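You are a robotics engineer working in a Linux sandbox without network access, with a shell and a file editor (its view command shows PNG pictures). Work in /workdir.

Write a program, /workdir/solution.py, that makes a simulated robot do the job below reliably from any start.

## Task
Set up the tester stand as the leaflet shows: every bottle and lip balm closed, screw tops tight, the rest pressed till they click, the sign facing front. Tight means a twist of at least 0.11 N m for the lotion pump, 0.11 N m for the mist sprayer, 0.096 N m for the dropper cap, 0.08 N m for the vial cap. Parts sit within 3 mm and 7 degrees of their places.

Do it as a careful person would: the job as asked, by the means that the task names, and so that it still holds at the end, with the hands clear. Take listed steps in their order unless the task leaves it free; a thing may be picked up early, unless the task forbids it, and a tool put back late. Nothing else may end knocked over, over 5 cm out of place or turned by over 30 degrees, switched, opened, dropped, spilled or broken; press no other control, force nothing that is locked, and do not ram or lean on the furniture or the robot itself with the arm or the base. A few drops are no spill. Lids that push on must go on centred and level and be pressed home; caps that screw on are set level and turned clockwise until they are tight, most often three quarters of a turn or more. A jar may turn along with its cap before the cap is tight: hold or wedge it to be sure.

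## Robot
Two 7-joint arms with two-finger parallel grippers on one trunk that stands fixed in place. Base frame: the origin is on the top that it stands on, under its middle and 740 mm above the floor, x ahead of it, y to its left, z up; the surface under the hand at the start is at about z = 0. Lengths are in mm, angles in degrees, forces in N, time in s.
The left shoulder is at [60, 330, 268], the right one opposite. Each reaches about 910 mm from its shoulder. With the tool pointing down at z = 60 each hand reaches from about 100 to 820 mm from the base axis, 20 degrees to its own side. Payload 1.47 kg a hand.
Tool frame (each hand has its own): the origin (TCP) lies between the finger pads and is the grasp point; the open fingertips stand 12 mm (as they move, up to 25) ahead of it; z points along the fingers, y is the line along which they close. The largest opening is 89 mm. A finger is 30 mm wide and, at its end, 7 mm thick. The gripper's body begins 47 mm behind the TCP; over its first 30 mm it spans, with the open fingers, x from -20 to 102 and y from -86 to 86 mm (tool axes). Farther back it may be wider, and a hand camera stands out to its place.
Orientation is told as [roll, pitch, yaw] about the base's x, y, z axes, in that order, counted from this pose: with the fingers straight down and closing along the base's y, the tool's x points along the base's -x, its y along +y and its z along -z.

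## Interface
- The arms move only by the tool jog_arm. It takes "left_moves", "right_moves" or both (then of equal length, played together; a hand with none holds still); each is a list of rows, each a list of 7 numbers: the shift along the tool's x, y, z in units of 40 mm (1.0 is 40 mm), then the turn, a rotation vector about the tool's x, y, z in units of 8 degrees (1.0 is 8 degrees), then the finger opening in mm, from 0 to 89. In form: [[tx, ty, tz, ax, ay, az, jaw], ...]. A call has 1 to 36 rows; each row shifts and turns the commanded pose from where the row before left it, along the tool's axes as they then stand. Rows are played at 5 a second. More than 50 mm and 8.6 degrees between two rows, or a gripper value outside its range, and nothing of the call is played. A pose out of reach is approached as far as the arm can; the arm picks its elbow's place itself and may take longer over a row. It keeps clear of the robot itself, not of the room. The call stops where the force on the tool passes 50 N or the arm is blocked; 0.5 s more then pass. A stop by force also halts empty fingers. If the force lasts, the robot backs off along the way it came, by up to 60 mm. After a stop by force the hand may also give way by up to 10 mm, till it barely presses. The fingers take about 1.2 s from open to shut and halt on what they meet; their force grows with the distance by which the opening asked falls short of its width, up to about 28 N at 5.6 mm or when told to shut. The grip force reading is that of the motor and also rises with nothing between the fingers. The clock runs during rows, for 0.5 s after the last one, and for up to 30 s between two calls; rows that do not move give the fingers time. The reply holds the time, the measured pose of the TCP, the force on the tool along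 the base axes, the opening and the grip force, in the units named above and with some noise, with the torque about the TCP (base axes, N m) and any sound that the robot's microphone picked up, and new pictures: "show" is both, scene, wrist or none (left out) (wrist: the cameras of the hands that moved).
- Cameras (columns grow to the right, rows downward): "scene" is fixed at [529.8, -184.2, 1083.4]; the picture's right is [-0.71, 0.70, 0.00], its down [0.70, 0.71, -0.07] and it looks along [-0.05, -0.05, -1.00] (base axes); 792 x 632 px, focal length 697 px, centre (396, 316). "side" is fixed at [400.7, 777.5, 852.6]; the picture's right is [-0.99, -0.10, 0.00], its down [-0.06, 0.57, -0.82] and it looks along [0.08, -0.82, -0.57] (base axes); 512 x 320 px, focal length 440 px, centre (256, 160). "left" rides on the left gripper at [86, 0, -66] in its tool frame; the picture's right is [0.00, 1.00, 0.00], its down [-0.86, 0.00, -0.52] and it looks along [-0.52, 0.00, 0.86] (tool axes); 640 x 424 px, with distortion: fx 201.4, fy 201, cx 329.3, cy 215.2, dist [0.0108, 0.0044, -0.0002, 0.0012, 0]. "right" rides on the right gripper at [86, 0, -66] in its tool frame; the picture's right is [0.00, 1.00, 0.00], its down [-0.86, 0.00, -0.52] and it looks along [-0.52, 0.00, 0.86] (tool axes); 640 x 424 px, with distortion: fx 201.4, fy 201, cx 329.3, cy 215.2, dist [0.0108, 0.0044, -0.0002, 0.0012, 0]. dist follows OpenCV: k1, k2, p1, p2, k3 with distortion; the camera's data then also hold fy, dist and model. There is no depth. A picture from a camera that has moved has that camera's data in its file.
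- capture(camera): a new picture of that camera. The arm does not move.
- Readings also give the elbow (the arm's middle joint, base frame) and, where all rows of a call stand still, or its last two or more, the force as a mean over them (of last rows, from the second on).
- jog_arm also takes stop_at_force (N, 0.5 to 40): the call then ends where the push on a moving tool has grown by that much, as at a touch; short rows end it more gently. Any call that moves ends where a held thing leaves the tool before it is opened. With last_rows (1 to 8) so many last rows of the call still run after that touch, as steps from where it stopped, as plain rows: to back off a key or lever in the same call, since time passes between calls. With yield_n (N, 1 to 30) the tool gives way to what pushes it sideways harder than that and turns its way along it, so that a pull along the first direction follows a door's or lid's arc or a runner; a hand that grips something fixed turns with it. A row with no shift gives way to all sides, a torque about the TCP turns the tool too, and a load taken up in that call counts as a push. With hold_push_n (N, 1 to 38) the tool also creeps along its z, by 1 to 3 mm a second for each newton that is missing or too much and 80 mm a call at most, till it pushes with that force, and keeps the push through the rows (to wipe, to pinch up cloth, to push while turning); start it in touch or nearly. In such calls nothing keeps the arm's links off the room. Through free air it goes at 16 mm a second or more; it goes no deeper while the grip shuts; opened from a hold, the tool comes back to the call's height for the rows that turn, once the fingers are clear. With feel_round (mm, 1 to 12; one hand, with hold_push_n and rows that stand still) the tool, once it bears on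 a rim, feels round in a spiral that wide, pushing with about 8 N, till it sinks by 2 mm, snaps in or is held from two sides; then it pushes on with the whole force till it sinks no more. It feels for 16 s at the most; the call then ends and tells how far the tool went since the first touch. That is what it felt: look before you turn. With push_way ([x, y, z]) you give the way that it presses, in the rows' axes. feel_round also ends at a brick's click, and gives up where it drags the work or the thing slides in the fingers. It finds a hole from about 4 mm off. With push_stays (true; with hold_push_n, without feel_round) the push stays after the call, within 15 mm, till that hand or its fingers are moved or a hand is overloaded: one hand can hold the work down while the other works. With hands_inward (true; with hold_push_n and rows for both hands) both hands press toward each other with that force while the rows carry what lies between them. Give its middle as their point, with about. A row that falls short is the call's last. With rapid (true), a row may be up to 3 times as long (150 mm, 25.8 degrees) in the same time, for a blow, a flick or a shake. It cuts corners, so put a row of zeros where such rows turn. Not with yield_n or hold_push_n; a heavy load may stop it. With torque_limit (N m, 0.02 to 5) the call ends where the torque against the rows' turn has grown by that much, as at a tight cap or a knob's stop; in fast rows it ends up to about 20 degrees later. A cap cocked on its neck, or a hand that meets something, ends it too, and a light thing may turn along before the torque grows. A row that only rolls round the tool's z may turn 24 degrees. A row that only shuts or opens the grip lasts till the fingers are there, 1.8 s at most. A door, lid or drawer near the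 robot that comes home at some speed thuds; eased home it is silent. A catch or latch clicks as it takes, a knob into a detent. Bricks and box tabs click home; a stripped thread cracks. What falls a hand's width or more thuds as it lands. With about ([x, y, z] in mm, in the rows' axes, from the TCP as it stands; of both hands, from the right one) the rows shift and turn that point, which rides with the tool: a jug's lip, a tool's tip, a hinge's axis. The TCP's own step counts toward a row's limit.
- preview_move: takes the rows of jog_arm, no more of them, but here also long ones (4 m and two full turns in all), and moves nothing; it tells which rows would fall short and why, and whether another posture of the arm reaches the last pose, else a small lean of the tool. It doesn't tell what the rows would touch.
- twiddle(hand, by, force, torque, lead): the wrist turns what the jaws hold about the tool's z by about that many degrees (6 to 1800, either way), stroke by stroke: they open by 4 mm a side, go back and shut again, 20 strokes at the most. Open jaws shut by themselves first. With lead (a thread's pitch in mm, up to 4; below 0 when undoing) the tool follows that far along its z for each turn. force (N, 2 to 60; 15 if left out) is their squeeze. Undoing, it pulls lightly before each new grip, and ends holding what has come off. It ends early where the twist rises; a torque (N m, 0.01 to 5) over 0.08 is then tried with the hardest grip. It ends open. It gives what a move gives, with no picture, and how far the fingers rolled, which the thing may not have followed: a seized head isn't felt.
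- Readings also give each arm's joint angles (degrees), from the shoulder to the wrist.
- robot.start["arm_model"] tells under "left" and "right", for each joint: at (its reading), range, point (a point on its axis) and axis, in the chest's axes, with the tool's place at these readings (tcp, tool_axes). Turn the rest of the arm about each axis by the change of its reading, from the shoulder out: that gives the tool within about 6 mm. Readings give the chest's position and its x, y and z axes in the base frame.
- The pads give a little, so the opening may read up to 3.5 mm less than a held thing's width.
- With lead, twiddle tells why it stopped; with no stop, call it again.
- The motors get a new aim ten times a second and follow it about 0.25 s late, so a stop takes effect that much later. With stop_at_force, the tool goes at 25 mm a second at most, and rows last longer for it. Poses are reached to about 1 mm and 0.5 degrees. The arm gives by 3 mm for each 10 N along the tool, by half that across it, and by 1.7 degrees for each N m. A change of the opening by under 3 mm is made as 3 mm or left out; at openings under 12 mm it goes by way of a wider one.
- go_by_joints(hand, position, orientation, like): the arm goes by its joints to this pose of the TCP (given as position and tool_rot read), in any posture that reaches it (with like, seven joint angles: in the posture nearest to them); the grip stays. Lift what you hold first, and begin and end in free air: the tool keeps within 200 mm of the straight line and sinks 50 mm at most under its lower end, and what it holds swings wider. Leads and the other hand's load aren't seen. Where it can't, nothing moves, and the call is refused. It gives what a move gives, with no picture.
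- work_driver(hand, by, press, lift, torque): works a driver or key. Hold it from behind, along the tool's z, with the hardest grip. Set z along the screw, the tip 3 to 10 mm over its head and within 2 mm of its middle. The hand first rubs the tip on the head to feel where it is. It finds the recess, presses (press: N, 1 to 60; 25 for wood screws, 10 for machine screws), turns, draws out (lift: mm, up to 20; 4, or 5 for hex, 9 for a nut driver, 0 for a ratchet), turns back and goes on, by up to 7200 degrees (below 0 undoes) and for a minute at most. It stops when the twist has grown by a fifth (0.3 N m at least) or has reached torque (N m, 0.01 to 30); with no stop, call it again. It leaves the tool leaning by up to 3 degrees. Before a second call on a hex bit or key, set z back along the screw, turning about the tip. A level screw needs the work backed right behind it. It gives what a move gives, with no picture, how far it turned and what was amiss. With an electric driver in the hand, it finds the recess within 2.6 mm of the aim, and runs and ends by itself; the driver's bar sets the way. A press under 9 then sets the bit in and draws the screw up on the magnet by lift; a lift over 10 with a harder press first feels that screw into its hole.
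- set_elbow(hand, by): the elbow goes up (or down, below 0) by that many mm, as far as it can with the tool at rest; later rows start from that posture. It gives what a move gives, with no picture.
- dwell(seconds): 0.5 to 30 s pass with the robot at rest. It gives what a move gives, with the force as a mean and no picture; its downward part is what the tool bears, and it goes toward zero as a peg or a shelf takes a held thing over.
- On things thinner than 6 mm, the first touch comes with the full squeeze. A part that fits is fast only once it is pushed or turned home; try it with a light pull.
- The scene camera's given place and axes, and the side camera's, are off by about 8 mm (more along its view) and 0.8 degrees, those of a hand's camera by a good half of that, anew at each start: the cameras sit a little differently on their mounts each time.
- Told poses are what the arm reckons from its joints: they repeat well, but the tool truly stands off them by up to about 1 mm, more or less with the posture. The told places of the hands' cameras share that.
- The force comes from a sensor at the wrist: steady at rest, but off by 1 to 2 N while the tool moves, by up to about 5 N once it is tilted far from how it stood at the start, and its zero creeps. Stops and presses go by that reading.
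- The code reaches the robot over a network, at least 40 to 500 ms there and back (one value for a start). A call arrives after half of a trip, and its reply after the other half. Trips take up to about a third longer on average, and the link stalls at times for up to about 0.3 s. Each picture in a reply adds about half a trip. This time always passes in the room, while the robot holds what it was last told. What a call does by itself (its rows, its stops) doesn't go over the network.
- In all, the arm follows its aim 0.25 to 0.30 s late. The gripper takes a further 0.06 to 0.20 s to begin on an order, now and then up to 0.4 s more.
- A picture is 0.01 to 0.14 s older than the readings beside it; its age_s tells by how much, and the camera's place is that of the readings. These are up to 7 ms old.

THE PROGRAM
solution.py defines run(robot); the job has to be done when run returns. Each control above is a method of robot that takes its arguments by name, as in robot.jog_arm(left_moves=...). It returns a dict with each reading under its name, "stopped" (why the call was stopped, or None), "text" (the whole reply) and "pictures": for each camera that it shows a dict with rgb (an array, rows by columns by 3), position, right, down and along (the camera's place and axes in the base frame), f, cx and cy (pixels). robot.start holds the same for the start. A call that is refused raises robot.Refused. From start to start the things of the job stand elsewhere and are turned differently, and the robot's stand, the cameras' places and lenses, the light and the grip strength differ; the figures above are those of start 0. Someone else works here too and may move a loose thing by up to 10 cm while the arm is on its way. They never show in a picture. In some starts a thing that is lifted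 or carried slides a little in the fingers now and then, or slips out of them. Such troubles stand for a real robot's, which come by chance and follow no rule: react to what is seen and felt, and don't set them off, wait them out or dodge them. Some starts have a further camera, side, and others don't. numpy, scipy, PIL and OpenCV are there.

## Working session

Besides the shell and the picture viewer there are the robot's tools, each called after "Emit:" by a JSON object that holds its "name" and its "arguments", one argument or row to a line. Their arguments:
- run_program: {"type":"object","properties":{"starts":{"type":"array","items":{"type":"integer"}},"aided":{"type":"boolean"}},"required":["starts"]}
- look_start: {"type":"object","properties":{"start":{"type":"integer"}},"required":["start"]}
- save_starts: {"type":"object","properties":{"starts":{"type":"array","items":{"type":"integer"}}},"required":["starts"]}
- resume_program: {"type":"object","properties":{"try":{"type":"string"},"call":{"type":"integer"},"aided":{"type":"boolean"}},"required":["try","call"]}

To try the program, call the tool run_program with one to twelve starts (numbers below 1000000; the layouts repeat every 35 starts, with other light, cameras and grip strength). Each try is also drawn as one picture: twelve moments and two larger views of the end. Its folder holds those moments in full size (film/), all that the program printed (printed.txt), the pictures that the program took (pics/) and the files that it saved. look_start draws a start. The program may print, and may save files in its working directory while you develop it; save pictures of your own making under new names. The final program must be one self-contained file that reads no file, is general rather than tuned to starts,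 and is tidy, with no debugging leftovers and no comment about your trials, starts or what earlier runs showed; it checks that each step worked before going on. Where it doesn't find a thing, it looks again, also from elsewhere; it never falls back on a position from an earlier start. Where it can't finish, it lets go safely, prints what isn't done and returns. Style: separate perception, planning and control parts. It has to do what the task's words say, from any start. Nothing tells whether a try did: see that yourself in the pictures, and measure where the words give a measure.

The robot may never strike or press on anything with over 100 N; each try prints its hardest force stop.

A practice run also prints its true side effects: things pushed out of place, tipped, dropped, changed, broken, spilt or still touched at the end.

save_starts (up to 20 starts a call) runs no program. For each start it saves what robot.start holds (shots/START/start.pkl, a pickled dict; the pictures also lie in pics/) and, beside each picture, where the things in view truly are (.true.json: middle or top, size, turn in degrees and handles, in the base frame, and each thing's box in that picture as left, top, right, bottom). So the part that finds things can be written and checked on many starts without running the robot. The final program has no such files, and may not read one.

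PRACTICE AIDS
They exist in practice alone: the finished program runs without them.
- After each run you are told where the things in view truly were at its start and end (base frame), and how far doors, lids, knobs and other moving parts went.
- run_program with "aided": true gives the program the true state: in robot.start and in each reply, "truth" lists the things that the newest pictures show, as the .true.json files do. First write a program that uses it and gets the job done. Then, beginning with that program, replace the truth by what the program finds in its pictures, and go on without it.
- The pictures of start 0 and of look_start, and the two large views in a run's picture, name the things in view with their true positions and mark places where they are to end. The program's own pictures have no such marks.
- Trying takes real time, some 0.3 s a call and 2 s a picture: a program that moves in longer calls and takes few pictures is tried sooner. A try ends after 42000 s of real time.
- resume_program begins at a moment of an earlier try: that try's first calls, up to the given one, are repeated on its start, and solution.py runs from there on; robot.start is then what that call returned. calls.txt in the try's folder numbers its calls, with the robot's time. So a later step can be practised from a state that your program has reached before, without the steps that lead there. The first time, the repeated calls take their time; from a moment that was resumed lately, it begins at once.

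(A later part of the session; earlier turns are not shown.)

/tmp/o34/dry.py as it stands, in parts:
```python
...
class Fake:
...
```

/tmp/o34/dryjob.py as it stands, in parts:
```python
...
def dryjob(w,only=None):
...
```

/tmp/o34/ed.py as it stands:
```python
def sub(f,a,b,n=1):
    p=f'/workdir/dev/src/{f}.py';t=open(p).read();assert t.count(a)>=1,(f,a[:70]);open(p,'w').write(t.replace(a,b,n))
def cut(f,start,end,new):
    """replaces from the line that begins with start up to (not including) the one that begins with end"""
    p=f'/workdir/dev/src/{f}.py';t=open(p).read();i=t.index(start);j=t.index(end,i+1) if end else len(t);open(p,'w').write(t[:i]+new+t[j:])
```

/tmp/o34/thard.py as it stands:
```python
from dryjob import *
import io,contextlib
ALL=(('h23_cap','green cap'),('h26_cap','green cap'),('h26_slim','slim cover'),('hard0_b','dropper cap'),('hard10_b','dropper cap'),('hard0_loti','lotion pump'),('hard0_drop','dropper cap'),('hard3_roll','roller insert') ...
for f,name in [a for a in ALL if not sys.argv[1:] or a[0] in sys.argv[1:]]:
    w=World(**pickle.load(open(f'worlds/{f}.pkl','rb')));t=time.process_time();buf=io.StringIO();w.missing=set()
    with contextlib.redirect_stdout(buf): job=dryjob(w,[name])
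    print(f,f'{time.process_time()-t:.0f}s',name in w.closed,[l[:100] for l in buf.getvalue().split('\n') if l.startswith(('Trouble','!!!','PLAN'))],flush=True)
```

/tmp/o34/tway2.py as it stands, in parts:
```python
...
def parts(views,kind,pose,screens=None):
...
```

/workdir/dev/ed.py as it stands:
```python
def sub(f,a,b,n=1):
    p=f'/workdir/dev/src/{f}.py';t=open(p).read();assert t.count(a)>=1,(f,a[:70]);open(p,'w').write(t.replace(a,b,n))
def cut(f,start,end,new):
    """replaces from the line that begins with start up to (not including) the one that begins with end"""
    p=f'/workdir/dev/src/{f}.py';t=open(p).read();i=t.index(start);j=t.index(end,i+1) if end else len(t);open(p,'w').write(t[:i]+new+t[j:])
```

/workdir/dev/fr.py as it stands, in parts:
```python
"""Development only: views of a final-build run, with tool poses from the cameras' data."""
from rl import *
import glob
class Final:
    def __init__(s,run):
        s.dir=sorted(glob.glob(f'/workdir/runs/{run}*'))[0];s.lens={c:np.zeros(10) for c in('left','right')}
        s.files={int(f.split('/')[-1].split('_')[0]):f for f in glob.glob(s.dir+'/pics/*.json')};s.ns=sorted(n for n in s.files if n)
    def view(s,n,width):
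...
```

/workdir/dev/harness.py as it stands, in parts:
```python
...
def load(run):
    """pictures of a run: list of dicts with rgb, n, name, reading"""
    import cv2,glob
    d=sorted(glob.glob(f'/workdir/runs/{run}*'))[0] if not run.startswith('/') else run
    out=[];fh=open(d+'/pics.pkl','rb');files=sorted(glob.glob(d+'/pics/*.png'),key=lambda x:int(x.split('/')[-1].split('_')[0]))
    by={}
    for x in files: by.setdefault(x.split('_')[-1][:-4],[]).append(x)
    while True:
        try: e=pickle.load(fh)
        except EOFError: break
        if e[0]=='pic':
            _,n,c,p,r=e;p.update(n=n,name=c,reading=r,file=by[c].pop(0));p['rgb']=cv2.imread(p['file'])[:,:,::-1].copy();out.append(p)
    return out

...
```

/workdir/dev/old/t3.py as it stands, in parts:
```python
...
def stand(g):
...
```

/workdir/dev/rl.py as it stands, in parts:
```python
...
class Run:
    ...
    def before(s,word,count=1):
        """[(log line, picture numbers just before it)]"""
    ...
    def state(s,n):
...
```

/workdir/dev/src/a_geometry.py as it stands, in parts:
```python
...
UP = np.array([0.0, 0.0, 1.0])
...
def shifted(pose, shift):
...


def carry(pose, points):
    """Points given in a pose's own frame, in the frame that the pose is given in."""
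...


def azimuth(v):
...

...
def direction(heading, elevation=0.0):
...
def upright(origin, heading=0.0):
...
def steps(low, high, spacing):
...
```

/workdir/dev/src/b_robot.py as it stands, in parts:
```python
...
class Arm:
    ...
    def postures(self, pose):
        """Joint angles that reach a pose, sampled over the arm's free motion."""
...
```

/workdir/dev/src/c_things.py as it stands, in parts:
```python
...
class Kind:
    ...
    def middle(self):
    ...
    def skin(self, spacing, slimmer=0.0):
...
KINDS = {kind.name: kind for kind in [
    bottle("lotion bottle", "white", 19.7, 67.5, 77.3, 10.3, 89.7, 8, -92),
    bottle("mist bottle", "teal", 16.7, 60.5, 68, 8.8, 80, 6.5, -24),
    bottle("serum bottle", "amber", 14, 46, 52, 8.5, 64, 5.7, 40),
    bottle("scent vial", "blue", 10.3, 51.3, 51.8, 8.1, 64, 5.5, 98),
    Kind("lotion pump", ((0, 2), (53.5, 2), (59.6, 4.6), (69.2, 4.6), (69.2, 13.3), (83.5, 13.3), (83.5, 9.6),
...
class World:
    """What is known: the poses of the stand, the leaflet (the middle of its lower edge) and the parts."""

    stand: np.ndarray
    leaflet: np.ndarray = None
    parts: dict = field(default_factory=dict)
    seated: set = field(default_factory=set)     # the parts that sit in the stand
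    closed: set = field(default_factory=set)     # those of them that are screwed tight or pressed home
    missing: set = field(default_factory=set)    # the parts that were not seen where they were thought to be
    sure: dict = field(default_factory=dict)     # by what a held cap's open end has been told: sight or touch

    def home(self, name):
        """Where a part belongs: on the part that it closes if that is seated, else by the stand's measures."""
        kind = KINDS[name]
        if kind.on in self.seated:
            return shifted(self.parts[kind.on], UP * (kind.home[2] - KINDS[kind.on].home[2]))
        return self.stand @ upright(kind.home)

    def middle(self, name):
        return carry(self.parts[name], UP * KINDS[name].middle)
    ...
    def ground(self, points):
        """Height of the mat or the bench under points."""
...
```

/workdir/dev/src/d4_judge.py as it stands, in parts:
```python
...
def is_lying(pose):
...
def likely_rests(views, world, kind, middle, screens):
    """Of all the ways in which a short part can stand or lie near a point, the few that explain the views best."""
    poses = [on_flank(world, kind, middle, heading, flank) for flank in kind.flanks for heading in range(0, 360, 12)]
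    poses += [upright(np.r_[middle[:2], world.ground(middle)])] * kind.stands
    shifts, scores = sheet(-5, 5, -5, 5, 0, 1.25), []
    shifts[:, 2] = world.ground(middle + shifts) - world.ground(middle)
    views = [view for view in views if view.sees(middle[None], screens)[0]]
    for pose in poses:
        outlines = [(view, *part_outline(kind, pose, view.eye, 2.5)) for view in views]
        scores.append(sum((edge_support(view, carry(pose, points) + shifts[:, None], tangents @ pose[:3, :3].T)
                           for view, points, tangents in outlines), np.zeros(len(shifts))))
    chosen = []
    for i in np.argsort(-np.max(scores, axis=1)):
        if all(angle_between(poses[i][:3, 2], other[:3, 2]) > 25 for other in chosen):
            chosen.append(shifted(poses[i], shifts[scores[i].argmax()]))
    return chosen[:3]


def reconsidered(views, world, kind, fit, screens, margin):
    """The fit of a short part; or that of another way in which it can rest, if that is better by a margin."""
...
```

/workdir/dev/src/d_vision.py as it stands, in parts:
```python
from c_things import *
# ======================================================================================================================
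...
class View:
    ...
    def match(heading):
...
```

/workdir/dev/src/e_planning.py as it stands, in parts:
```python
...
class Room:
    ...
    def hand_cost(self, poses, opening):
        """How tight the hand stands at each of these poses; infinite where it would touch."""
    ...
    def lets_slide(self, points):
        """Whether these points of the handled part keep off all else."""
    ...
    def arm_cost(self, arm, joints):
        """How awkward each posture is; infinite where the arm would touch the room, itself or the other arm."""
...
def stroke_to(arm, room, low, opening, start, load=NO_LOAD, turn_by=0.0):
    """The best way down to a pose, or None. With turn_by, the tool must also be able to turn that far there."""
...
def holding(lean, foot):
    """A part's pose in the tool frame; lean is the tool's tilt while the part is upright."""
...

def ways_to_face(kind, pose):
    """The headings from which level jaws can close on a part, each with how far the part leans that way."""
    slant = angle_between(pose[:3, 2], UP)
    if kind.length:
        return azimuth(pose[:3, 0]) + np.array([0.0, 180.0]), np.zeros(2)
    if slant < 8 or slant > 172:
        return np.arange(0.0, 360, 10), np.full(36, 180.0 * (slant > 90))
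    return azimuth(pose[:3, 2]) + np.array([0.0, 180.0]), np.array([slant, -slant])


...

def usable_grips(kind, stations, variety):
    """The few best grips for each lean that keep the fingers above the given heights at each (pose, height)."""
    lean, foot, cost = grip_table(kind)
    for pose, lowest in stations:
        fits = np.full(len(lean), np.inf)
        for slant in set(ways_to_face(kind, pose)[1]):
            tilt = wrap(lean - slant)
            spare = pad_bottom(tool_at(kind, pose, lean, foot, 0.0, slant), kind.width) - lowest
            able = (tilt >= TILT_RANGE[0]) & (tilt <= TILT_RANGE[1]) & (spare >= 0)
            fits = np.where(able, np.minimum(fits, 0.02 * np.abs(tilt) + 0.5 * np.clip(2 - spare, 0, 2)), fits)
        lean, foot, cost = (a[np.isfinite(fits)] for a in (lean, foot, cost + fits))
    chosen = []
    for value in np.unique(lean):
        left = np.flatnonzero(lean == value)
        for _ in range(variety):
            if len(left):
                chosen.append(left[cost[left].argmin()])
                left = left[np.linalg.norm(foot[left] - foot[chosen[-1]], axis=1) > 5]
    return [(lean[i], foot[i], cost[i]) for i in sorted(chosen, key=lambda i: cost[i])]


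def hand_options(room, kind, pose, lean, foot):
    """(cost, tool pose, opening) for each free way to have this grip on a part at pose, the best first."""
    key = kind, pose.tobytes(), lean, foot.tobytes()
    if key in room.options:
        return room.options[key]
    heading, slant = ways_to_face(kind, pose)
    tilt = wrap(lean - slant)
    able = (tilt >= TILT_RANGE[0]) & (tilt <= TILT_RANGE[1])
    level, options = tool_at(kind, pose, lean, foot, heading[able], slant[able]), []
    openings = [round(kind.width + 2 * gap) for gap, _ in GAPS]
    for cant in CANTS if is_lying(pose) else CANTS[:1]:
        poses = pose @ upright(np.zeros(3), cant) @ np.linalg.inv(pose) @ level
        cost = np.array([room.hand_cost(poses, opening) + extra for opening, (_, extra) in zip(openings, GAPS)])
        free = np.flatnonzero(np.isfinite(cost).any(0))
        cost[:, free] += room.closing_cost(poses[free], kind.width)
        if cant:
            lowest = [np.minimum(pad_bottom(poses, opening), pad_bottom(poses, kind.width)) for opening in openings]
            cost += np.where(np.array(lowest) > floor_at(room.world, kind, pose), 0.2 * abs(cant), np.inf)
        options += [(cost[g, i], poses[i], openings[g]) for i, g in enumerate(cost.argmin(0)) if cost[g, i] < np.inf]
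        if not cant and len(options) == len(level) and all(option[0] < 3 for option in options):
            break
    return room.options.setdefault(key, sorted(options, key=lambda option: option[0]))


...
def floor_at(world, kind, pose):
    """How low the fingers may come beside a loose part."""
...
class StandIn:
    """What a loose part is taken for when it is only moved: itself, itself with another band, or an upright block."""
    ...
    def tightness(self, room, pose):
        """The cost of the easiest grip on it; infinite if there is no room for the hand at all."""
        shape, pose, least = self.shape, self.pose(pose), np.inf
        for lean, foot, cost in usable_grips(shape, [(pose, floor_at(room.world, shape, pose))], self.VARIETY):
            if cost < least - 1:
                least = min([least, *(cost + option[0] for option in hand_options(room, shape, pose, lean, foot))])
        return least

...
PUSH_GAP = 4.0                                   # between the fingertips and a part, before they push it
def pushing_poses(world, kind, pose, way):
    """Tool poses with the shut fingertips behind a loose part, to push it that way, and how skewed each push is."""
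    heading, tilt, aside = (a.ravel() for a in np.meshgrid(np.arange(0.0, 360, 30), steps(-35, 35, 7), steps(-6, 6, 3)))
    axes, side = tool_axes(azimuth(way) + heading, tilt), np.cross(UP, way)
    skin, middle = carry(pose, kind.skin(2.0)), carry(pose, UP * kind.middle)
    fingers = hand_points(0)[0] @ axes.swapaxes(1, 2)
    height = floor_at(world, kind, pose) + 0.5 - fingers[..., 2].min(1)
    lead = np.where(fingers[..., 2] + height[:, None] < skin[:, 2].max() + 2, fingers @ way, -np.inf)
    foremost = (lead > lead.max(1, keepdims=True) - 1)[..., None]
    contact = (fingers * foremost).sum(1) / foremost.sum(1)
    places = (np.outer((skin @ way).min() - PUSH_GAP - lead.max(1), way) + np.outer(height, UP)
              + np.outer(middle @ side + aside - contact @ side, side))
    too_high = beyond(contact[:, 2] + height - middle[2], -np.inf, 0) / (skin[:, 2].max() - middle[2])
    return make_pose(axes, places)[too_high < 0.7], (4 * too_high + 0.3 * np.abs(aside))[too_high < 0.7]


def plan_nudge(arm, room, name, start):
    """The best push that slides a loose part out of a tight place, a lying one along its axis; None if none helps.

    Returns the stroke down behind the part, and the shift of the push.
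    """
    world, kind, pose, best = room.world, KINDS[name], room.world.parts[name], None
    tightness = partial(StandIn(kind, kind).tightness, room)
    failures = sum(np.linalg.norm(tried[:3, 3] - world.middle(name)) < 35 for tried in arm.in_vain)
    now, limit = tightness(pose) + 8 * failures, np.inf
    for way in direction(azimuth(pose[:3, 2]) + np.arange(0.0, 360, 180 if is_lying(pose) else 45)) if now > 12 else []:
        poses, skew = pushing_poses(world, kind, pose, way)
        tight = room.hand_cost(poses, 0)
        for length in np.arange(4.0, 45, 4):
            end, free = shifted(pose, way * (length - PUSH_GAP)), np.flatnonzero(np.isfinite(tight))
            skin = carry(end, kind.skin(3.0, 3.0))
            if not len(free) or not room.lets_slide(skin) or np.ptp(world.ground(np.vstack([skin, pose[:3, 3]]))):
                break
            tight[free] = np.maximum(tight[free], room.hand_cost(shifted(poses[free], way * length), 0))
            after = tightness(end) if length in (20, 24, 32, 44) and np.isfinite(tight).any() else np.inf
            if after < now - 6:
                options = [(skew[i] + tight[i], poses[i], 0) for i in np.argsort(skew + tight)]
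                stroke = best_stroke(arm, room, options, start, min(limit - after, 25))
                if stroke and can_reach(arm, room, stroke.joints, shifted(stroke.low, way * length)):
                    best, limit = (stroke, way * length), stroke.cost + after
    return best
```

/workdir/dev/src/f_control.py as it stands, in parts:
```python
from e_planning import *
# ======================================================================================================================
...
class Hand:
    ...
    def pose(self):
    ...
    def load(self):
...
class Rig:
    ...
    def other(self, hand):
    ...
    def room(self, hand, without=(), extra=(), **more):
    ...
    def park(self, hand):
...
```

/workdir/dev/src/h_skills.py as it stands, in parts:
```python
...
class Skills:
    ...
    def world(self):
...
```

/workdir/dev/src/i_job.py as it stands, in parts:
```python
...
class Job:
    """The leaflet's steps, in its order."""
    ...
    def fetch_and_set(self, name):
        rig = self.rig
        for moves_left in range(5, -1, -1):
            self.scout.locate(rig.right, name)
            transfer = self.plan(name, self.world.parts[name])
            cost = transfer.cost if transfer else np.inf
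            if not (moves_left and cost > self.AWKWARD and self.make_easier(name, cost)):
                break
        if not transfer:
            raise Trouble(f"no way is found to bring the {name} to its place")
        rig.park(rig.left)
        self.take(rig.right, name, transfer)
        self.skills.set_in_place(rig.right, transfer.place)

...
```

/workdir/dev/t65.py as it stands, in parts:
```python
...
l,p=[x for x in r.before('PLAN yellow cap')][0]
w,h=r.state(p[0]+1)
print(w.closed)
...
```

View /workdir/pics/m.png

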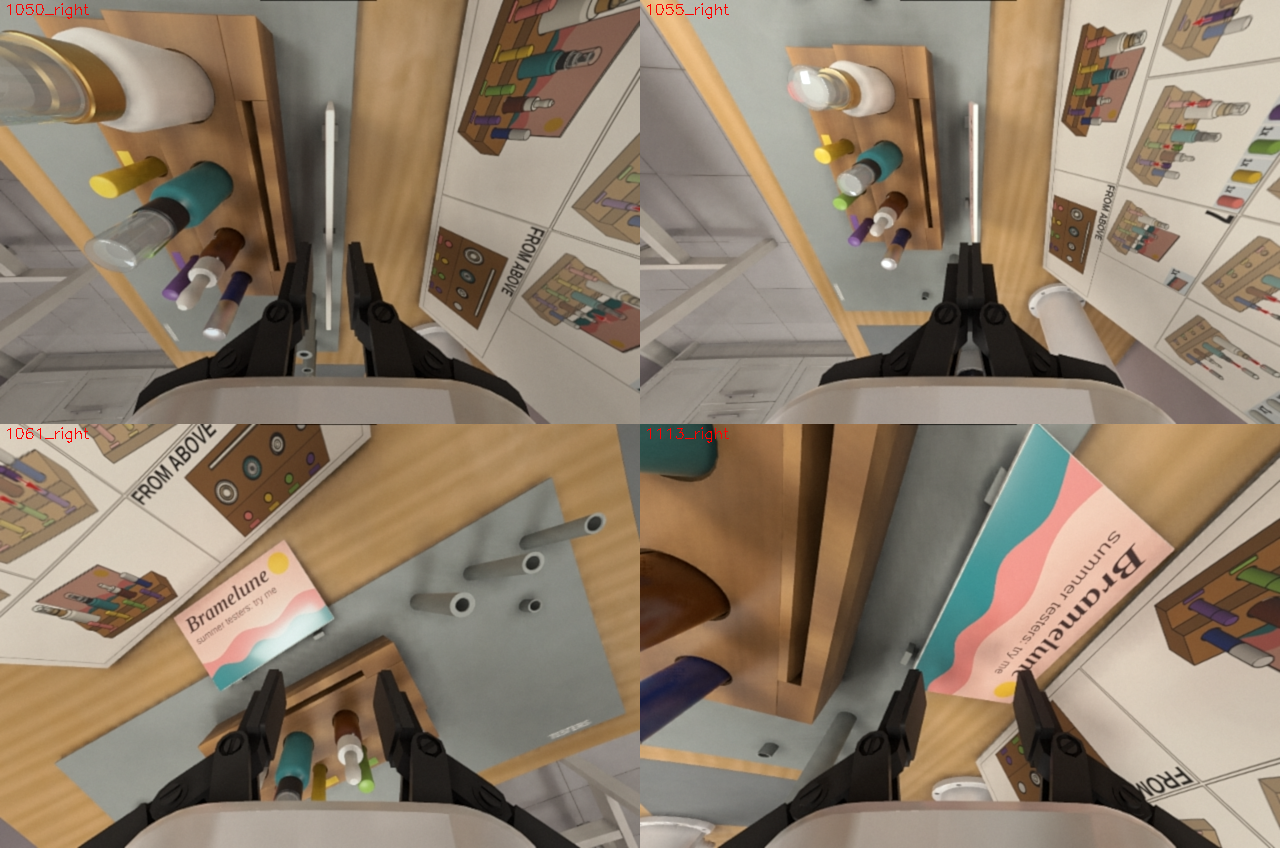

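```bash
cd /workdir/dev; grep -n "usable_grips\|ways_to_face" src/*.py | cut -c1-160; python - <<'EOF'
from ed import *
sub('c_things','''    sure: dict = field(default_factory=dict)     # by what a held cap's open end has been told: sight or touch
''','''    sure: dict = field(default_factory=dict)     # by what a held cap's open end has been told: sight or touch
    hemmed_in: set = field(default_factory=set)  # the parts for which the usual search has found no way
''')
sub('e_planning','''def ways_to_face(kind, pose):
''','''def fineness(world, kind):
    """How many times more finely than usual the grips and pushes on a part are searched."""
    return 2 if kind.name in world.hemmed_in else 1


def ways_to_face(kind, pose, step=10.0):
''')
sub('e_planning','''        return np.arange(0.0, 360, 10), np.full(36, 180.0 * (slant > 90))
''','''        return np.arange(0.0, 360, step), np.full(round(360 / step), 180.0 * (slant > 90))
''')
sub('e_planning','''def usable_grips(kind, stations, variety):
''','''def usable_grips(world, kind, stations, variety):
''')
sub('e_planning','''    chosen = []
    for value in np.unique(lean):
        left = np.flatnonzero(lean == value)
        for _ in range(variety):
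            if len(left):
                chosen.append(left[cost[left].argmin()])
                left = left[np.linalg.norm(foot[left] - foot[chosen[-1]], axis=1) > 5]
''','''    chosen, finer = [], fineness(world, kind)
    for value in np.unique(lean):
        left = np.flatnonzero(lean == value)
        for _ in range(variety * finer ** 2):
            if len(left):
                chosen.append(left[cost[left].argmin()])
                left = left[np.linalg.norm(foot[left] - foot[chosen[-1]], axis=1) > 5 / finer]
''')
sub('e_planning','''    heading, slant = ways_to_face(kind, pose)
''','''    heading, slant = ways_to_face(kind, pose, 10 / fineness(room.world, kind))
''')
sub('e_planning','usable_grips(kind, stations, variety):\n        limit','usable_grips(room.world, kind, stations, variety):\n        limit')
sub('e_planning','''        for lean, foot, cost in usable_grips(shape, [(pose, floor_at(room.world, shape, pose))], self.VARIETY):
''','''        stations = [(pose, floor_at(room.world, shape, pose))]
        for lean, foot, cost in usable_grips(room.world, shape, stations, self.VARIETY):
''')
sub('e_planning','''    for way in direction(azimuth(pose[:3, 2]) + np.arange(0.0, 360, 180 if is_lying(pose) else 45)) if now > 12 else []:
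''','''    step = 180 if is_lying(pose) else 45 / fineness(world, kind)
    for way in direction(azimuth(pose[:3, 2]) + np.arange(0.0, 360, step)) if now > 12 else []:
''')
sub('i_job','''        if not transfer:
            raise Trouble''','''        if not transfer:
            self.world.hemmed_in.add(name)
            raise Trouble''')
EOF
sed -i 's/^w,h=r.state(p\[0\]+1)/w,h=r.state(p[0]+1)/' t65.py; python t65.py
```

```text
src/e_planning.py:394:def ways_to_face(kind, pose):
src/e_planning.py:419:def usable_grips(kind, stations, variety):
src/e_planning.py:424:        for slant in set(ways_to_face(kind, pose)[1]):
src/e_planning.py:445:    heading, slant = ways_to_face(kind, pose)
src/e_planning.py:489:    for lean, foot, cost in usable_grips(kind, stations, variety):
src/e_planning.py:525:        for lean, foot, cost in usable_grips(shape, [(pose, floor_at(room.world, shape, pose))], self.VARIETY):
{'yellow tube', 'wide cover', 'lotion bottle', 'scent vial', 'slim cover', 'lotion pump', 'purple tube', 'green tube', 'mist sprayer', 'pink tube', 'pink cap', 'serum bottle', 'vial cap', 'dropper cap', 'mist bottle', 'roller insert'}
(0, 0) 13s False ['Trouble: no way is found to bring the yellow cap to its place.', 'Trouble: no way is found to bring the yellow cap to its place.']
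(-1, 1) 13s False ['Trouble: no way is found to bring the yellow cap to its place.', 'Trouble: no way is found to bring the yellow cap to its place.']
(-1, 0) 13s False ['Trouble: no way is found to bring the yellow cap to its place.', 'Trouble: no way is found to bring the yellow cap to its place.']
(0, 1) 13s False ['Trouble: no way is found to bring the yellow cap to its place.', 'Trouble: no way is found to bring the yellow cap to its place.']
(-1.5, -1) 19s True ['Trouble: no way is found to bring the yellow cap to its place.', 'PLAN yellow cap 28.1 right span17 [-16.1  -0.   27.5] (-230, 65, 29, 17.7) (-240, 65, 35, 1.1)']
(1, 1.5) 17s False ['Trouble: no way is found to bring the yellow cap to its place.', 'Trouble: no way is found to bring the yellow cap to its place.']
(-2, 2) 14s False ['Trouble: no way is found to bring the yellow cap to its place.', 'Trouble: no way is found to bring the yellow cap to its place.']
```

```bash
cd /workdir/dev; cat > t65c.py <<'EOF'
from dryjob import *
w=World(**pickle.load(open('worlds/h65_cap.pkl','rb')));w.missing=set();name='yellow cap';k=KINDS[name];w.hemmed_in={name}
w.parts[name]=w.stand@upright([200.3,79.7,9])
robot=Fake({'left':np.array([51.1,-4.4,4.1,99.1,.4,85.3,-124.9]),'right':np.array([-72.5,-22.3,44.2,121.2,15.8,75.7,145.5])})
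job=Job(robot);job.rig.world=w;pose=w.parts[name];print(pose[:3,3])
for hand in job.rig.hands[::-1]:
    job.rig.park(job.rig.other(hand));room=job.rig.room(hand,handled=name)
    for lean,foot,cost in usable_grips(w,k,[(pose,floor_at(w,k,pose))],6):
        for c,p,op in hand_options(room,k,pose,lean,foot):
            J=hand.arm.postures(p);ac=room.arm_cost(hand.arm,J) if len(J) else np.zeros(0)
            s=stroke_to(hand.arm,room,p,op,hand.joints,load=carry(holding(lean,foot),k.skin(8)))
            print(hand.side,lean,foot,round(cost,1),round(c,1),round(azimuth(p[:3,0])-135),op,len(J),ac.min(initial=np.inf).round(1),s and round(s.cost,1))
    room=job.rig.room(hand,[name])
    for a in np.arange(0,360,22.5):
        way=direction(a+135.);poses,skew=pushing_poses(w,k,pose,way);t=room.hand_cost(poses,0);o=[]
        for L in (8,12,16,20,24,32):
            t=np.maximum(t,room.hand_cost(shifted(poses,way*L),0));o.append((int(np.isfinite(t).sum()),round(float(StandIn(k,k).tightness(room,shifted(pose,way*(L-4)))),0) if np.isfinite(t).any() else ''))
        if o[0][0]: print(hand.side,a,o)
EOF
python t65c.py
```

```text
[ 319.  -246.6    8.3]
right 22.5 [(2, inf), (0, ''), (0, ''), (0, ''), (0, ''), (0, '')]
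right 45.0 [(24, inf), (11, inf), (2, 17.0), (0, ''), (0, ''), (0, '')]
right 67.5 [(46, inf), (26, inf), (8, inf), (0, ''), (0, ''), (0, '')]
right 90.0 [(68, inf), (50, inf), (16, inf), (4, inf), (0, ''), (0, '')]
right 112.5 [(46, inf), (34, inf), (16, inf), (6, inf), (0, ''), (0, '')]
right 135.0 [(26, inf), (20, inf), (16, inf), (0, ''), (0, ''), (0, '')]
right 157.5 [(8, inf), (8, inf), (6, inf), (0, ''), (0, ''), (0, '')]
right 180.0 [(2, inf), (2, inf), (2, 21.0), (0, ''), (0, ''), (0, '')]
left 22.5 [(2, inf), (0, ''), (0, ''), (0, ''), (0, ''), (0, '')]
left 45.0 [(24, inf), (11, inf), (2, 17.0), (0, ''), (0, ''), (0, '')]
left 67.5 [(46, inf), (26, inf), (8, inf), (0, ''), (0, ''), (0, '')]
left 90.0 [(68, inf), (50, inf), (16, inf), (4, inf), (0, ''), (0, '')]
left 112.5 [(46, inf), (34, inf), (16, inf), (6, inf), (0, ''), (0, '')]
left 135.0 [(26, inf), (20, inf), (16, inf), (0, ''), (0, ''), (0, '')]
left 157.5 [(8, inf), (8, inf), (6, inf), (0, ''), (0, ''), (0, '')]
left 180.0 [(2, inf), (2, inf), (2, 21.0), (0, ''), (0, ''), (0, '')]
```

```bash
cd /workdir/dev; python - <<'EOF'
from ed import *
sub('e_planning','''    heading, tilt, aside = (a.ravel() for a in np.meshgrid(np.arange(0.0, 360, 30), steps(-35, 35, 7), steps(-6, 6, 3)))
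''','''    finer = fineness(world, kind)
    heading, tilt, aside = (a.ravel() for a in np.meshgrid(np.arange(0.0, 360, 30 / finer),
                                                           steps(-35, 35 * finer, 7), steps(-6, 6, 3)))
''')
EOF
cat >> t65c.py <<'EOF'
        if o[3][0]:
            t=np.max([room.hand_cost(shifted(poses,way*L),0) for L in (0,8,14,20)],0)+skew
            for i in np.argsort(t)[:3]: print('     ',t[i].round(1),skew[i].round(1),round(azimuth(poses[i][:3,0])-135),round(np.degrees(np.arcsin(poses[i][2,0]))))
EOF
python t65c.py
```

```text
[ 319.  -246.6    8.3]
right 22.5 [(6, inf), (0, ''), (0, ''), (0, ''), (0, ''), (0, '')]
right 45.0 [(56, inf), (23, inf), (8, 17.0), (4, 17.0), (4, 10.0), (2, 12.0)]
      7.4 2.4 -270 14
      7.4 2.4 -90 -14
      8.1 4.1 -270 21
right 67.5 [(111, inf), (52, inf), (18, inf), (2, inf), (0, ''), (0, '')]
      17.1 4.1 -248 21
      17.1 4.1 -68 -21
      inf 3.5 -23 70
right 90.0 [(129, inf), (98, inf), (38, inf), (8, inf), (0, ''), (0, '')]
      9.1 4.1 -285 21
      9.1 4.1 -270 21
      9.1 4.1 -90 -21
right 112.5 [(92, inf), (72, inf), (42, inf), (12, inf), (2, inf), (0, '')]
      8.2 3.2 -262 21
      8.2 3.2 -82 -21
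      9.1 4.1 -82 -21
right 135.0 [(54, inf), (44, inf), (38, inf), (2, inf), (0, ''), (0, '')]
      9.1 4.1 -270 21
      9.1 4.1 -90 -21
      inf 3.5 45 70
right 157.5 [(25, inf), (21, inf), (17, inf), (4, inf), (0, ''), (0, '')]
      12.1 4.1 -248 21
      12.1 4.1 -67 -21
      20.0 4.0 -278 14
right 180.0 [(14, inf), (12, inf), (9, 21.0), (0, ''), (0, ''), (0, '')]
right 202.5 [(2, 16.0), (2, 9.0), (0, ''), (0, ''), (0, ''), (0, '')]
left 22.5 [(6, inf), (0, ''), (0, ''), (0, ''), (0, ''), (0, '')]
left 45.0 [(56, inf), (23, inf), (8, 17.0), (4, 17.0), (4, 10.0), (2, 12.0)]
      7.4 2.4 -270 14
      7.4 2.4 -90 -14
      8.1 4.1 -270 21
left 67.5 [(111, inf), (52, inf), (18, inf), (2, inf), (0, ''), (0, '')]
      17.1 4.1 -248 21
      17.1 4.1 -68 -21
      inf 3.5 -23 70
left 90.0 [(129, inf), (98, inf), (38, inf), (8, inf), (0, ''), (0, '')]
      9.1 4.1 -285 21
      9.1 4.1 -270 21
      9.1 4.1 -90 -21
left 112.5 [(92, inf), (72, inf), (42, inf), (12, inf), (2, inf), (0, '')]
      8.2 3.2 -262 21
      8.2 3.2 -82 -21
      9.1 4.1 -82 -21
left 135.0 [(54, inf), (44, inf), (38, inf), (2, inf), (0, ''), (0, '')]
      9.1 4.1 -270 21
      9.1 4.1 -90 -21
      inf 3.5 45 70
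left 157.5 [(25, inf), (21, inf), (17, inf), (4, inf), (0, ''), (0, '')]
      12.1 4.1 -248 21
      12.1 4.1 -67 -21
      20.0 4.0 -278 14
left 180.0 [(14, inf), (12, inf), (9, 21.0), (0, ''), (0, ''), (0, '')]
left 202.5 [(2, 16.0), (2, 9.0), (0, ''), (0, ''), (0, ''), (0, '')]
```

```bash
cd /workdir/dev; python - <<'EOF'
from ed import *
sub('e_planning','''    step = 180 if is_lying(pose) else 45 / fineness(world, kind)
    for way in direction(azimuth(pose[:3, 2]) + np.arange(0.0, 360, step)) if now > 12 else []:
''','''    step, lengths = (45.0, (20, 24, 32, 44)) if fineness(world, kind) == 1 else (15.0, (12, 16, 20, 24, 32, 44))
    for way in direction(azimuth(pose[:3, 2]) + np.arange(0, 360, 180 if is_lying(pose) else step)) if now > 12 else []:
''')
sub('e_planning','length in (20, 24, 32, 44) and','length in lengths and')
EOF
cat > t65.py <<'EOF'
from dryjob import *
import io,contextlib
for d in ((0,0),(-1,1),(-1,0),(0,1),(-1.5,-1),(1,1.5),(-2,2),(.7,-.7),(2,3)):
    w=World(**pickle.load(open('worlds/h65_cap.pkl','rb')));w.missing=set()
    w.parts['yellow cap']=w.stand@upright([200.3+d[0],79.7+d[1],9])
    t=time.process_time();buf=io.StringIO()
    with contextlib.redirect_stdout(buf): job=dryjob(w,['yellow cap'])
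    print(d,f'{time.process_time()-t:.0f}s','yellow cap' in w.closed,[l[:100] for l in buf.getvalue().split('\n') if l.startswith(('Trouble','!!!','PLAN','NUDGE'))][1:],flush=True)
EOF
python t65.py
```

```text
(0, 0) 46s True ['NUDGE yellow cap 20.0 of 20 None', 'PLAN yellow cap 25.3 right span17 [-9. -0. 33.] (10, 0, 35, 15.0) (-200, 0, 35, 1.2)', 'PLAN yellow cap 3.2 right span17 [ 0.   0.  28.5] (-45, 0, 35, 0.6) (-110, 0, 35, 0.8)']
(-1, 1) 36s True ['NUDGE yellow cap 20.0 of 20 None', 'PLAN yellow cap 25.3 right span17 [-9.  0. 33.] (10, 0, 35, 15.0) (-200, 0, 35, 1.2)', 'PLAN yellow cap 3.2 right span17 [ 0.   0.  28.5] (-45, 0, 35, 0.6) (-110, 0, 35, 0.8)']
(-1, 0) 38s True ['NUDGE yellow cap 20.0 of 20 None', 'PLAN yellow cap 24.6 right span17 [-9. -0. 33.] (0, 0, 35, 14.3) (-200, 0, 35, 1.2)', 'PLAN yellow cap 3.2 right span17 [ 0.   0.  28.5] (-45, 0, 35, 0.6) (-110, 0, 35, 0.8)']
(0, 1) 46s True ['NUDGE yellow cap 20.0 of 20 None', 'PLAN yellow cap 25.3 right span17 [-9.  0. 33.] (5, 0, 35, 15.0) (-200, 0, 35, 1.2)', 'PLAN yellow cap 3.2 right span17 [ 0.   0.  28.5] (-45, 0, 35, 0.6) (-110, 0, 35, 0.8)']
(-1.5, -1) 52s True ['NUDGE yellow cap 28.0 of 28 None', 'PLAN yellow cap 25.1 right span17 [-3. -0. 33.] (5, 0, 35, 15.0) (-235, 0, 35, 1.2)', 'PLAN yellow cap 3.2 right span17 [ 0.   0.  28.5] (-45, 0, 35, 0.6) (-110, 0, 35, 0.8)']
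(1, 1.5) 54s True ['NUDGE yellow cap 20.0 of 20 None', 'PLAN yellow cap 25.3 right span17 [-9. -0. 33.] (5, 0, 35, 15.0) (-200, 0, 35, 1.2)', 'PLAN yellow cap 3.2 right span17 [ 0.   0.  28.5] (-45, 0, 35, 0.6) (-110, 0, 35, 0.8)']
(-2, 2) 16s False ['Trouble: no way is found to bring the yellow cap to its place.']
(0.7, -0.7) 59s True ['NUDGE yellow cap 20.0 of 20 None', 'PLAN yellow cap 25.0 right span17 [-9.  0. 33.] (-10, 0, 35, 14.6) (-250, 0, 35, 1.3)', 'PLAN yellow cap 3.5 right span17 [ 0.   0.  28.5] (-20, 0, 35, 0.6) (-65, 0, 35, 1.1)']
(2, 3) 42s True ['NUDGE yellow cap 16.0 of 16 None', 'PLAN yellow cap 25.3 right span17 [-9.  0. 33.] (10, 0, 35, 15.0) (-200, 0, 35, 1.2)', 'PLAN yellow cap 3.2 right span17 [ 0.   0.  28.5] (-45, 0, 35, 0.6) (-110, 0, 35, 0.8)']
```

```bash
cd /workdir/dev; python - <<'EOF'
from ed import *
sub('e_planning','''            if not len(free) or not room.lets_slide(skin) or np.ptp(world.ground(np.vstack([skin, pose[:3, 3]]))):
                break
''','''            blocked = length > 2 * PUSH_GAP and not room.lets_slide(skin)
            if not len(free) or blocked or np.ptp(world.ground(np.vstack([skin, pose[:3, 3]]))):
                break
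''')
EOF
cat dryreal.py; cat harness.py | sed -n 1,200p; ls /workdir/runs/*/pics.pkl | sed 's/.*runs\///; s/\/pics.pkl//' | tr '\n' ' '
```

```text
from dryjob import *
import io,contextlib
for i in sys.argv[1:]:
    w=World(**pickle.load(open(f'worlds/{i}.pkl','rb')));t=time.process_time();buf=io.StringIO()
    with contextlib.redirect_stdout(buf): job=dryjob(w)
    L=buf.getvalue().split('\n')
    print(i,f'{time.process_time()-t:.0f}s',[n for n in KINDS if n not in w.closed],[l[:60] for l in L if l.startswith(('Trouble','!!!','A view','Putting'))],[' '.join(l.split()[1:6]) for l in L if l.startswith('PLAN') and float(re.match(r'PLAN \D+ ([\d.]+)',l)[1])>16],flush=True)
"""Development only: logs every robot call and keeps the pictures."""
import sys,time,pickle,re,os,json,numpy as np
sys.path.insert(0,'/workdir/dev/src')
np.set_printoptions(precision=1,suppress=True,linewidth=220)
def f(v,n=1): return '['+','.join(f'{x:.{n}f}' for x in v)+']'
class Logged:
    def __init__(s,robot,quiet=True):
        s._r=robot;s.job=None;s.start=robot.start;s.Refused=robot.Refused;s.n=0;s.t0=time.time();s.last=robot.start
        s.out=open('out.txt','w',buffering=1);s.pk=open('pics.pkl','wb');s.real=sys.stdout
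        if quiet: sys.stdout=s.out
        pickle.dump(('start',{k:v for k,v in robot.start.items() if k!='pictures'}),s.pk)
        for c,p in robot.start.get('pictures',{}).items(): s.keep(c,p)
    def keep(s,c,p):
        pickle.dump(('pic',s.n,c,{k:v for k,v in p.items() if k!='rgb'},{k:v for k,v in s.last.items() if k.startswith(('left_','right_','truth'))}),s.pk);s.pk.flush()
    def __getattr__(s,name):
        fn=getattr(s._r,name)
        def call(**kw):
            s.n+=1
            try: r=fn(**kw)
            except s._r.Refused as e:
                print(f'#{s.n} {name} REFUSED',e,str(kw)[:400],file=s.out);raise
            if 'left_position' in r: s.last=r
            if 'truth' in r: s.last=dict(s.last,truth=r['truth'])
            for c,p in (r.get('pictures') or {}).items(): s.keep(c,p)
            if s.job and name in('capture','go_by_joints'):
                j=s.job;w=j.rig.world
                pickle.dump(('state',s.n,dict(world=w and dict(vars(w)),hands={h.side:dict(lens=h.lens,held=h.held and h.held.name,hold=h.hold,jaw=h.jaw,rise_to=h.rise_to) for h in j.rig.hands})),s.pk)
            if name=='capture': print(f'#{s.n} pic {kw["camera"]}',file=s.out);return r
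            if name=='preview_move': return r
            hs=[kw['hand']] if 'hand' in kw else [h for h in('left','right') if h+'_moves' in kw] or ['right']
            o={k:v for k,v in kw.items() if k not in('hand','left_moves','right_moves','position','orientation','like')}
            for h in hs:
                ex=[l for l in r['text'].split('\n') if l.strip() and not l.startswith(('t:','left_','right_','chest')) and 'joints allow a turn' not in l and not l.startswith(('hardest press','stops so far'))]
                ex=' | '.join(ex);ex=ex.replace('the force on the tool changed by as much as was asked','touch');ex=re.sub(r"; the commanded pose[^|]*","",ex);ex=re.sub(r"stopped in row (\d+) \(\w+ hand\):",r"STOP\1",ex)
                rows=kw.get(h+'_moves');dq=f" dq{np.abs(np.array(kw['like'])-r[h+'_joint angles']).max():.0f} q{f(r[h+'_joint angles'],0)}" if 'like' in kw else ''
                print(f"#{s.n} {r['t']:.0f}s {h[0].upper()} {'jog%d'%len(rows) if rows else name[:7]}{dq} {o or ''} p{f(r[h+'_position'])} r{f(r[h+'_tool_rot'],0)} F{f(r[h+'_contact_force'])} M{f(r[h+'_moment'],3)} w{r[h+'_grip_width']} g{r[h+'_grip_force']:.0f} {ex}",file=s.out)
            return r
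        return call
def load(run):
    """pictures of a run: list of dicts with rgb, n, name, reading"""
    import cv2,glob
    d=sorted(glob.glob(f'/workdir/runs/{run}*'))[0] if not run.startswith('/') else run
    out=[];fh=open(d+'/pics.pkl','rb');files=sorted(glob.glob(d+'/pics/*.png'),key=lambda x:int(x.split('/')[-1].split('_')[0]))
    by={}
    for x in files: by.setdefault(x.split('_')[-1][:-4],[]).append(x)
    while True:
        try: e=pickle.load(fh)
        except EOFError: break
        if e[0]=='pic':
            _,n,c,p,r=e;p.update(n=n,name=c,reading=r,file=by[c].pop(0));p['rgb']=cv2.imread(p['file'])[:,:,::-1].copy();out.append(p)
    return out

def restore(job,G):
    """with dev/resume.txt = 'RUN CALL' and a start time > 0: takes up that run's state"""
    if not os.path.exists('/workdir/dev/resume.txt') or job.rig.robot.start['t']<1: return
    import glob
    run,call=open('/workdir/dev/resume.txt').read().split();fh=open(sorted(glob.glob(f'/workdir/runs/{run}*'))[0]+'/pics.pkl','rb');st=None
    while True:
        try: e=pickle.load(fh)
        except EOFError: break
        if e[0]=='state' and e[1]<=int(call): st=e[2]
    job.rig.world=G['World'](**{k:v for k,v in st['world'].items() if k!='felt'});job.scout.survey=lambda:None;job.rig.parked.add('left')
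    for h in job.rig.hands:
        d=st['hands'][h.side];h.lens[:]=d['lens'];h.held=G['KINDS'].get(d['held']);h.hold=d['hold'];h.jaw=d['jaw'];h.rise_to=d['rise_to']
009_start0 010_start0 011_start0 012_start0 013_start0 014_start0 015_start0 016_start0 017_start0 018_start0 019_start0 020_start0 020_start12 020_start2 020_start20 020_start21 020_start30 021_start0 022_start0 023_start0 024_start1 024_start2 024_start3 024_start4 024_start5 024_start8 025_start8 026_start8 027_start8 028_start8 029_start5 030_start5 031_start0 031_start1 031_start13 031_start2 031_start3 031_start4 031_start5 031_start8 032_start0 032_start10 032_start11 032_start12 032_start3 032_start5 032_start6 032_start7 032_start9 033_start0 033_start10 033_start14 033_start15 033_start16 033_start17 033_start18 033_start19 033_start20 033_start21 034_start22 034_start23 034_start24 034_start25 034_start26 034_start27 034_start28 034_start29 034_start30 034_start32 035_start1 035_start2 035_start23 035_start26 035_start29 035_start31 035_start33 035_start34 035_start4 035_start8 036_start35 036_start38 036_start40 036_start41 036_start42 036_start44 036_start45 036_start46 036_start48 036_start52 037_start44 039_start54 039_start55 040_start36 040_start37 040_start39 040_start43 040_start58 040_start60 040_start61 040_start62 040_start63 040_start64 
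```

```bash
cd /workdir/dev; cat > drylocated.py <<'EOF'
"""Development only: python drylocated.py seed runs... plans whole jobs on the poses that were seen close up, with noise."""
from rl import *
from dryjob import dryjob
import io,contextlib
for run in sys.argv[2:]:
    r=Run(run);rng=np.random.default_rng(int(sys.argv[1]))
    first=r.before('STEP')[0][1][0];w,_=r.state(first);done=set();want=None
    for l in r.log:
        m=re.match(r'PLAN (\D+) ',l)
        if m and m[1] not in done: want,c=m[1],0;done.add(want)
        m=re.match(r'#(\d+) pic',l)
        if m and want:
            c+=1
            if c==2:
                p=r.state(int(m[1]))[0].parts.get(want)
                if p is not None and (want not in w.parts or np.linalg.norm(p[:3,3]-w.parts[want][:3,3])<12 or KINDS[want].short and np.linalg.norm(carry(p,UP*KINDS[want].middle)-w.middle(want))<12): w.parts[want]=p
                want=None
    for n in w.parts: w.parts[n]=shifted(w.parts[n],rng.normal(0,.7,3)*[1,1,0])
    absent=[n for n in KINDS if n not in w.parts];w.missing=set()
    pickle.dump(dict(vars(w)),open(f'worlds/L{run}.pkl','wb'))
    t=time.process_time();buf=io.StringIO()
    with contextlib.redirect_stdout(buf): job=dryjob(w)
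    L=buf.getvalue().split('\n')
    print(run,int(run.split('start')[1])%35,f'{time.process_time()-t:.0f}s',absent,[n for n in KINDS if n not in w.closed],[l[:60] for l in L if l.startswith(('Trouble','!!!','A view','Putting','NUDGE'))],[' '.join(l.split()[1:5]) for l in L if l.startswith('PLAN') and float(re.match(r'PLAN \D+ ([\d.]+)',l)[1])>24],flush=True)
EOF
A="036_start35 036_start38 036_start40 036_start41 036_start42 036_start44 036_start45 036_start46 036_start48 036_start52 039_start54 039_start55 040_start36 040_start37 040_start39 040_start43 040_start58"
B="040_start60 040_start61 040_start62 040_start63 040_start64 035_start31 035_start33 035_start34 034_start22 034_start24 034_start30 034_start32 033_start14 033_start15 033_start16 033_start18 033_start21 032_start12"
export OMP_NUM_THREADS=1 OPENBLAS_NUM_THREADS=1
nohup python drylocated.py 1 $A > /tmp/dlA.txt 2>&1 &
nohup python drylocated.py 1 $B > /tmp/dlB.txt 2>&1 &
sleep 570; cat /tmp/dlA.txt /tmp/dlB.txt
```

```text
036_start35 0 50s [] [] [] []
036_start38 3 82s [] [] ['NUDGE wide cover 28.0 of 28 None'] ['roller insert 25.4 right']
036_start40 5 74s [] [] [] ['dropper cap 25.6 right']
036_start41 6 34s [] [] [] []
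036_start42 7 275s [] [] ['Trouble: no way is found to bring the slim cover to its plac'] ['dropper cap 26.8 right', 'roller insert 27.8 right', 'slim cover 36.4 right']
036_start44 9 29s [] [] [] []
040_start60 25 64s [] [] [] []
040_start61 26 104s [] [] [] ['roller insert 24.5 right']
040_start62 27 48s [] [] [] []
040_start63 28 44s [] [] [] []
040_start64 29 80s [] [] ['!!! jog leaves the reach [ 40.4  65.9 -27.1  67.8 -36.6 109.'] ['yellow cap 26.3 right']
035_start31 31 76s [] [] ['!!! jog leaves the reach [ 132.9   31.7 -131.6  156.3 -149.5'] ['roller insert 29.1 right']
035_start33 33 63s [] [] [] ['green cap 25.5 right']
035_start34 34 61s [] [] ['!!! jog leaves the reach [ 112.    26.6 -130.5  162.5 -147.7'] []
```

```bash
sleep 575; tail -n +7 /tmp/dlA.txt; tail -n +9 /tmp/dlB.txt
```

```text
036_start45 10 76s [] [] [] ['yellow cap 24.2 right']
036_start46 11 50s [] [] [] []
036_start48 13 34s [] [] [] []
036_start52 17 52s [] [] [] ['pink cap 24.2 right']
039_start54 19 91s [] [] [] []
039_start55 20 74s [] [] ['!!! jog leaves the reach [ 144.6   25.8 -129.6  161.9 -148.3', 'NUDGE slim cover 20.0 of 20 None'] []
040_start36 1 68s [] [] [] []
040_start37 2 53s [] [] [] []
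040_start39 4 40s [] [] ['!!! jog leaves the reach [124.1 -15.2 -67.1 151.5 -23.7  36.'] []
040_start43 8 59s [] [] [] []
034_start22 22 89s [] [] [] []
034_start24 24 40s [] [] [] []
034_start30 30 42s [] [] ['NUDGE yellow cap 20.0 of 20 None'] []
034_start32 32 76s [] [] [] []
033_start14 14 52s [] [] ['!!! jog leaves the reach [ 75.5   8.6 -64.9 138.4  17.9  34.'] []
033_start15 15 78s [] [] [] []
033_start16 16 32s [] [] ['!!! jog leaves the reach [ 67.  -21.3 -48.8 158.  154.7 -34.'] []
033_start18 18 104s [] [] [] ['yellow cap 35.0 right']
033_start21 21 36s [] [] [] []
```

```bash
sleep 30; tail -n 1 /tmp/dlA.txt; tail -n 1 /tmp/dlB.txt; cd /workdir/dev; pgrep -f drylocated; python thard.py; python build.py; ls resume.txt
```

```text
040_start43 8 59s [] [] [] []
032_start12 12 69s [] [] [] []
20575
h23_cap 20s True ['PLAN purple cap 13.6 right span17 [-18.3   0.   31.7] (-305, 30, 35, 3.2) (5, 30, 35, 0.4)', 'PLAN green cap 21.4 right span17 [-2.7  0.  15. ] (-245, 55, 35, 0.9) (-45, -10, 35, 1.4)', 'PLAN green cap 18.2 right span17 [-9.5 -0.  19.7] (-225, -20, 29, 3.2) (-225, 5, 35, 1.3)', 'PLAN green cap 12.7 right span17 [-18.5  -0.   21.3] (-225, -5, 35, 2.3) (-245, 85, 35, 5.9)']
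h26_cap 1s True ['PLAN green cap 9.2 right span17 [ 2.5 -0.  31.2] (-95, -15, 35, 3.4) (-35, -15, 35, 1.1)']
h26_slim 26s True ['PLAN slim cover 14.4 right span27 [ 10.5 -13.4  18.8] (-71, -40, 45, 4.6) (-45, -40, 45, 0.6)', 'PLAN slim cover 5.6 right span22 [-21.    0.   17.5] (-135, 0, 40, 0.9) (-245, 90, 40, 2.5)']
hard0_b 21s True ['PLAN dropper cap 22.6 right span6 [13.5 -0.  21.7] (-81, -5, 18, 9.8) (-45, -5, 24, 0.8)', 'PLAN dropper cap 5.5 right span23 [-59.  -0.  25.] (-225, -5, 41, 0.5) (-245, 85, 41, 2.1)']
hard10_b 42s False ['Trouble: no way is found to bring the dropper cap to its place.', 'Trouble: no way is found to bring the dropper cap to its place.']
hard0_loti 5s True ['PLAN lotion pump 21.6 right span27 [-53.    0.   57.2] (-65, -29, 35, 9.0) (0, -30, 45, 0.5)', 'PLAN lotion pump 5.5 right span27 [-83.1   0.   33.7] (0, -10, 45, 0.6) (-225, 80, 45, 2.0)']
hard0_drop 14s True ['PLAN dropper cap 14.2 right span6 [-16.3  -0.   17.3] (-258, 10, 24, 4.6) (-225, 10, 24, 0.3)', 'PLAN dropper cap 8.4 right span23 [-59.2   0.   17.4] (-225, 0, 35, 1.7) (-245, 90, 41, 3.9)']
hard3_roll 36s True ['PLAN roller insert 22.7 right span21 [12.  10.5 20.5] (-3, -10, 39, 11.2) (0, -10, 39, 1.4)', 'PLAN roller insert 7.5 right span15 [-23.2   0.   20.5] (-270, 0, 33, 0.8) (-225, 90, 33, 1.8)']
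hard5_drop 27s True ['PLAN dropper cap 17.1 right span6 [16.6  0.  17.2] (-209, 0, 24, 9.2) (0, 0, 24, 1.2)', 'PLAN dropper cap 6.0 right span23 [-59.   0.  25.] (-180, -5, 41, 0.5) (-245, 85, 41, 2.6)']
3436 linesls: cannot access 'resume.txt': No such file or directory
```

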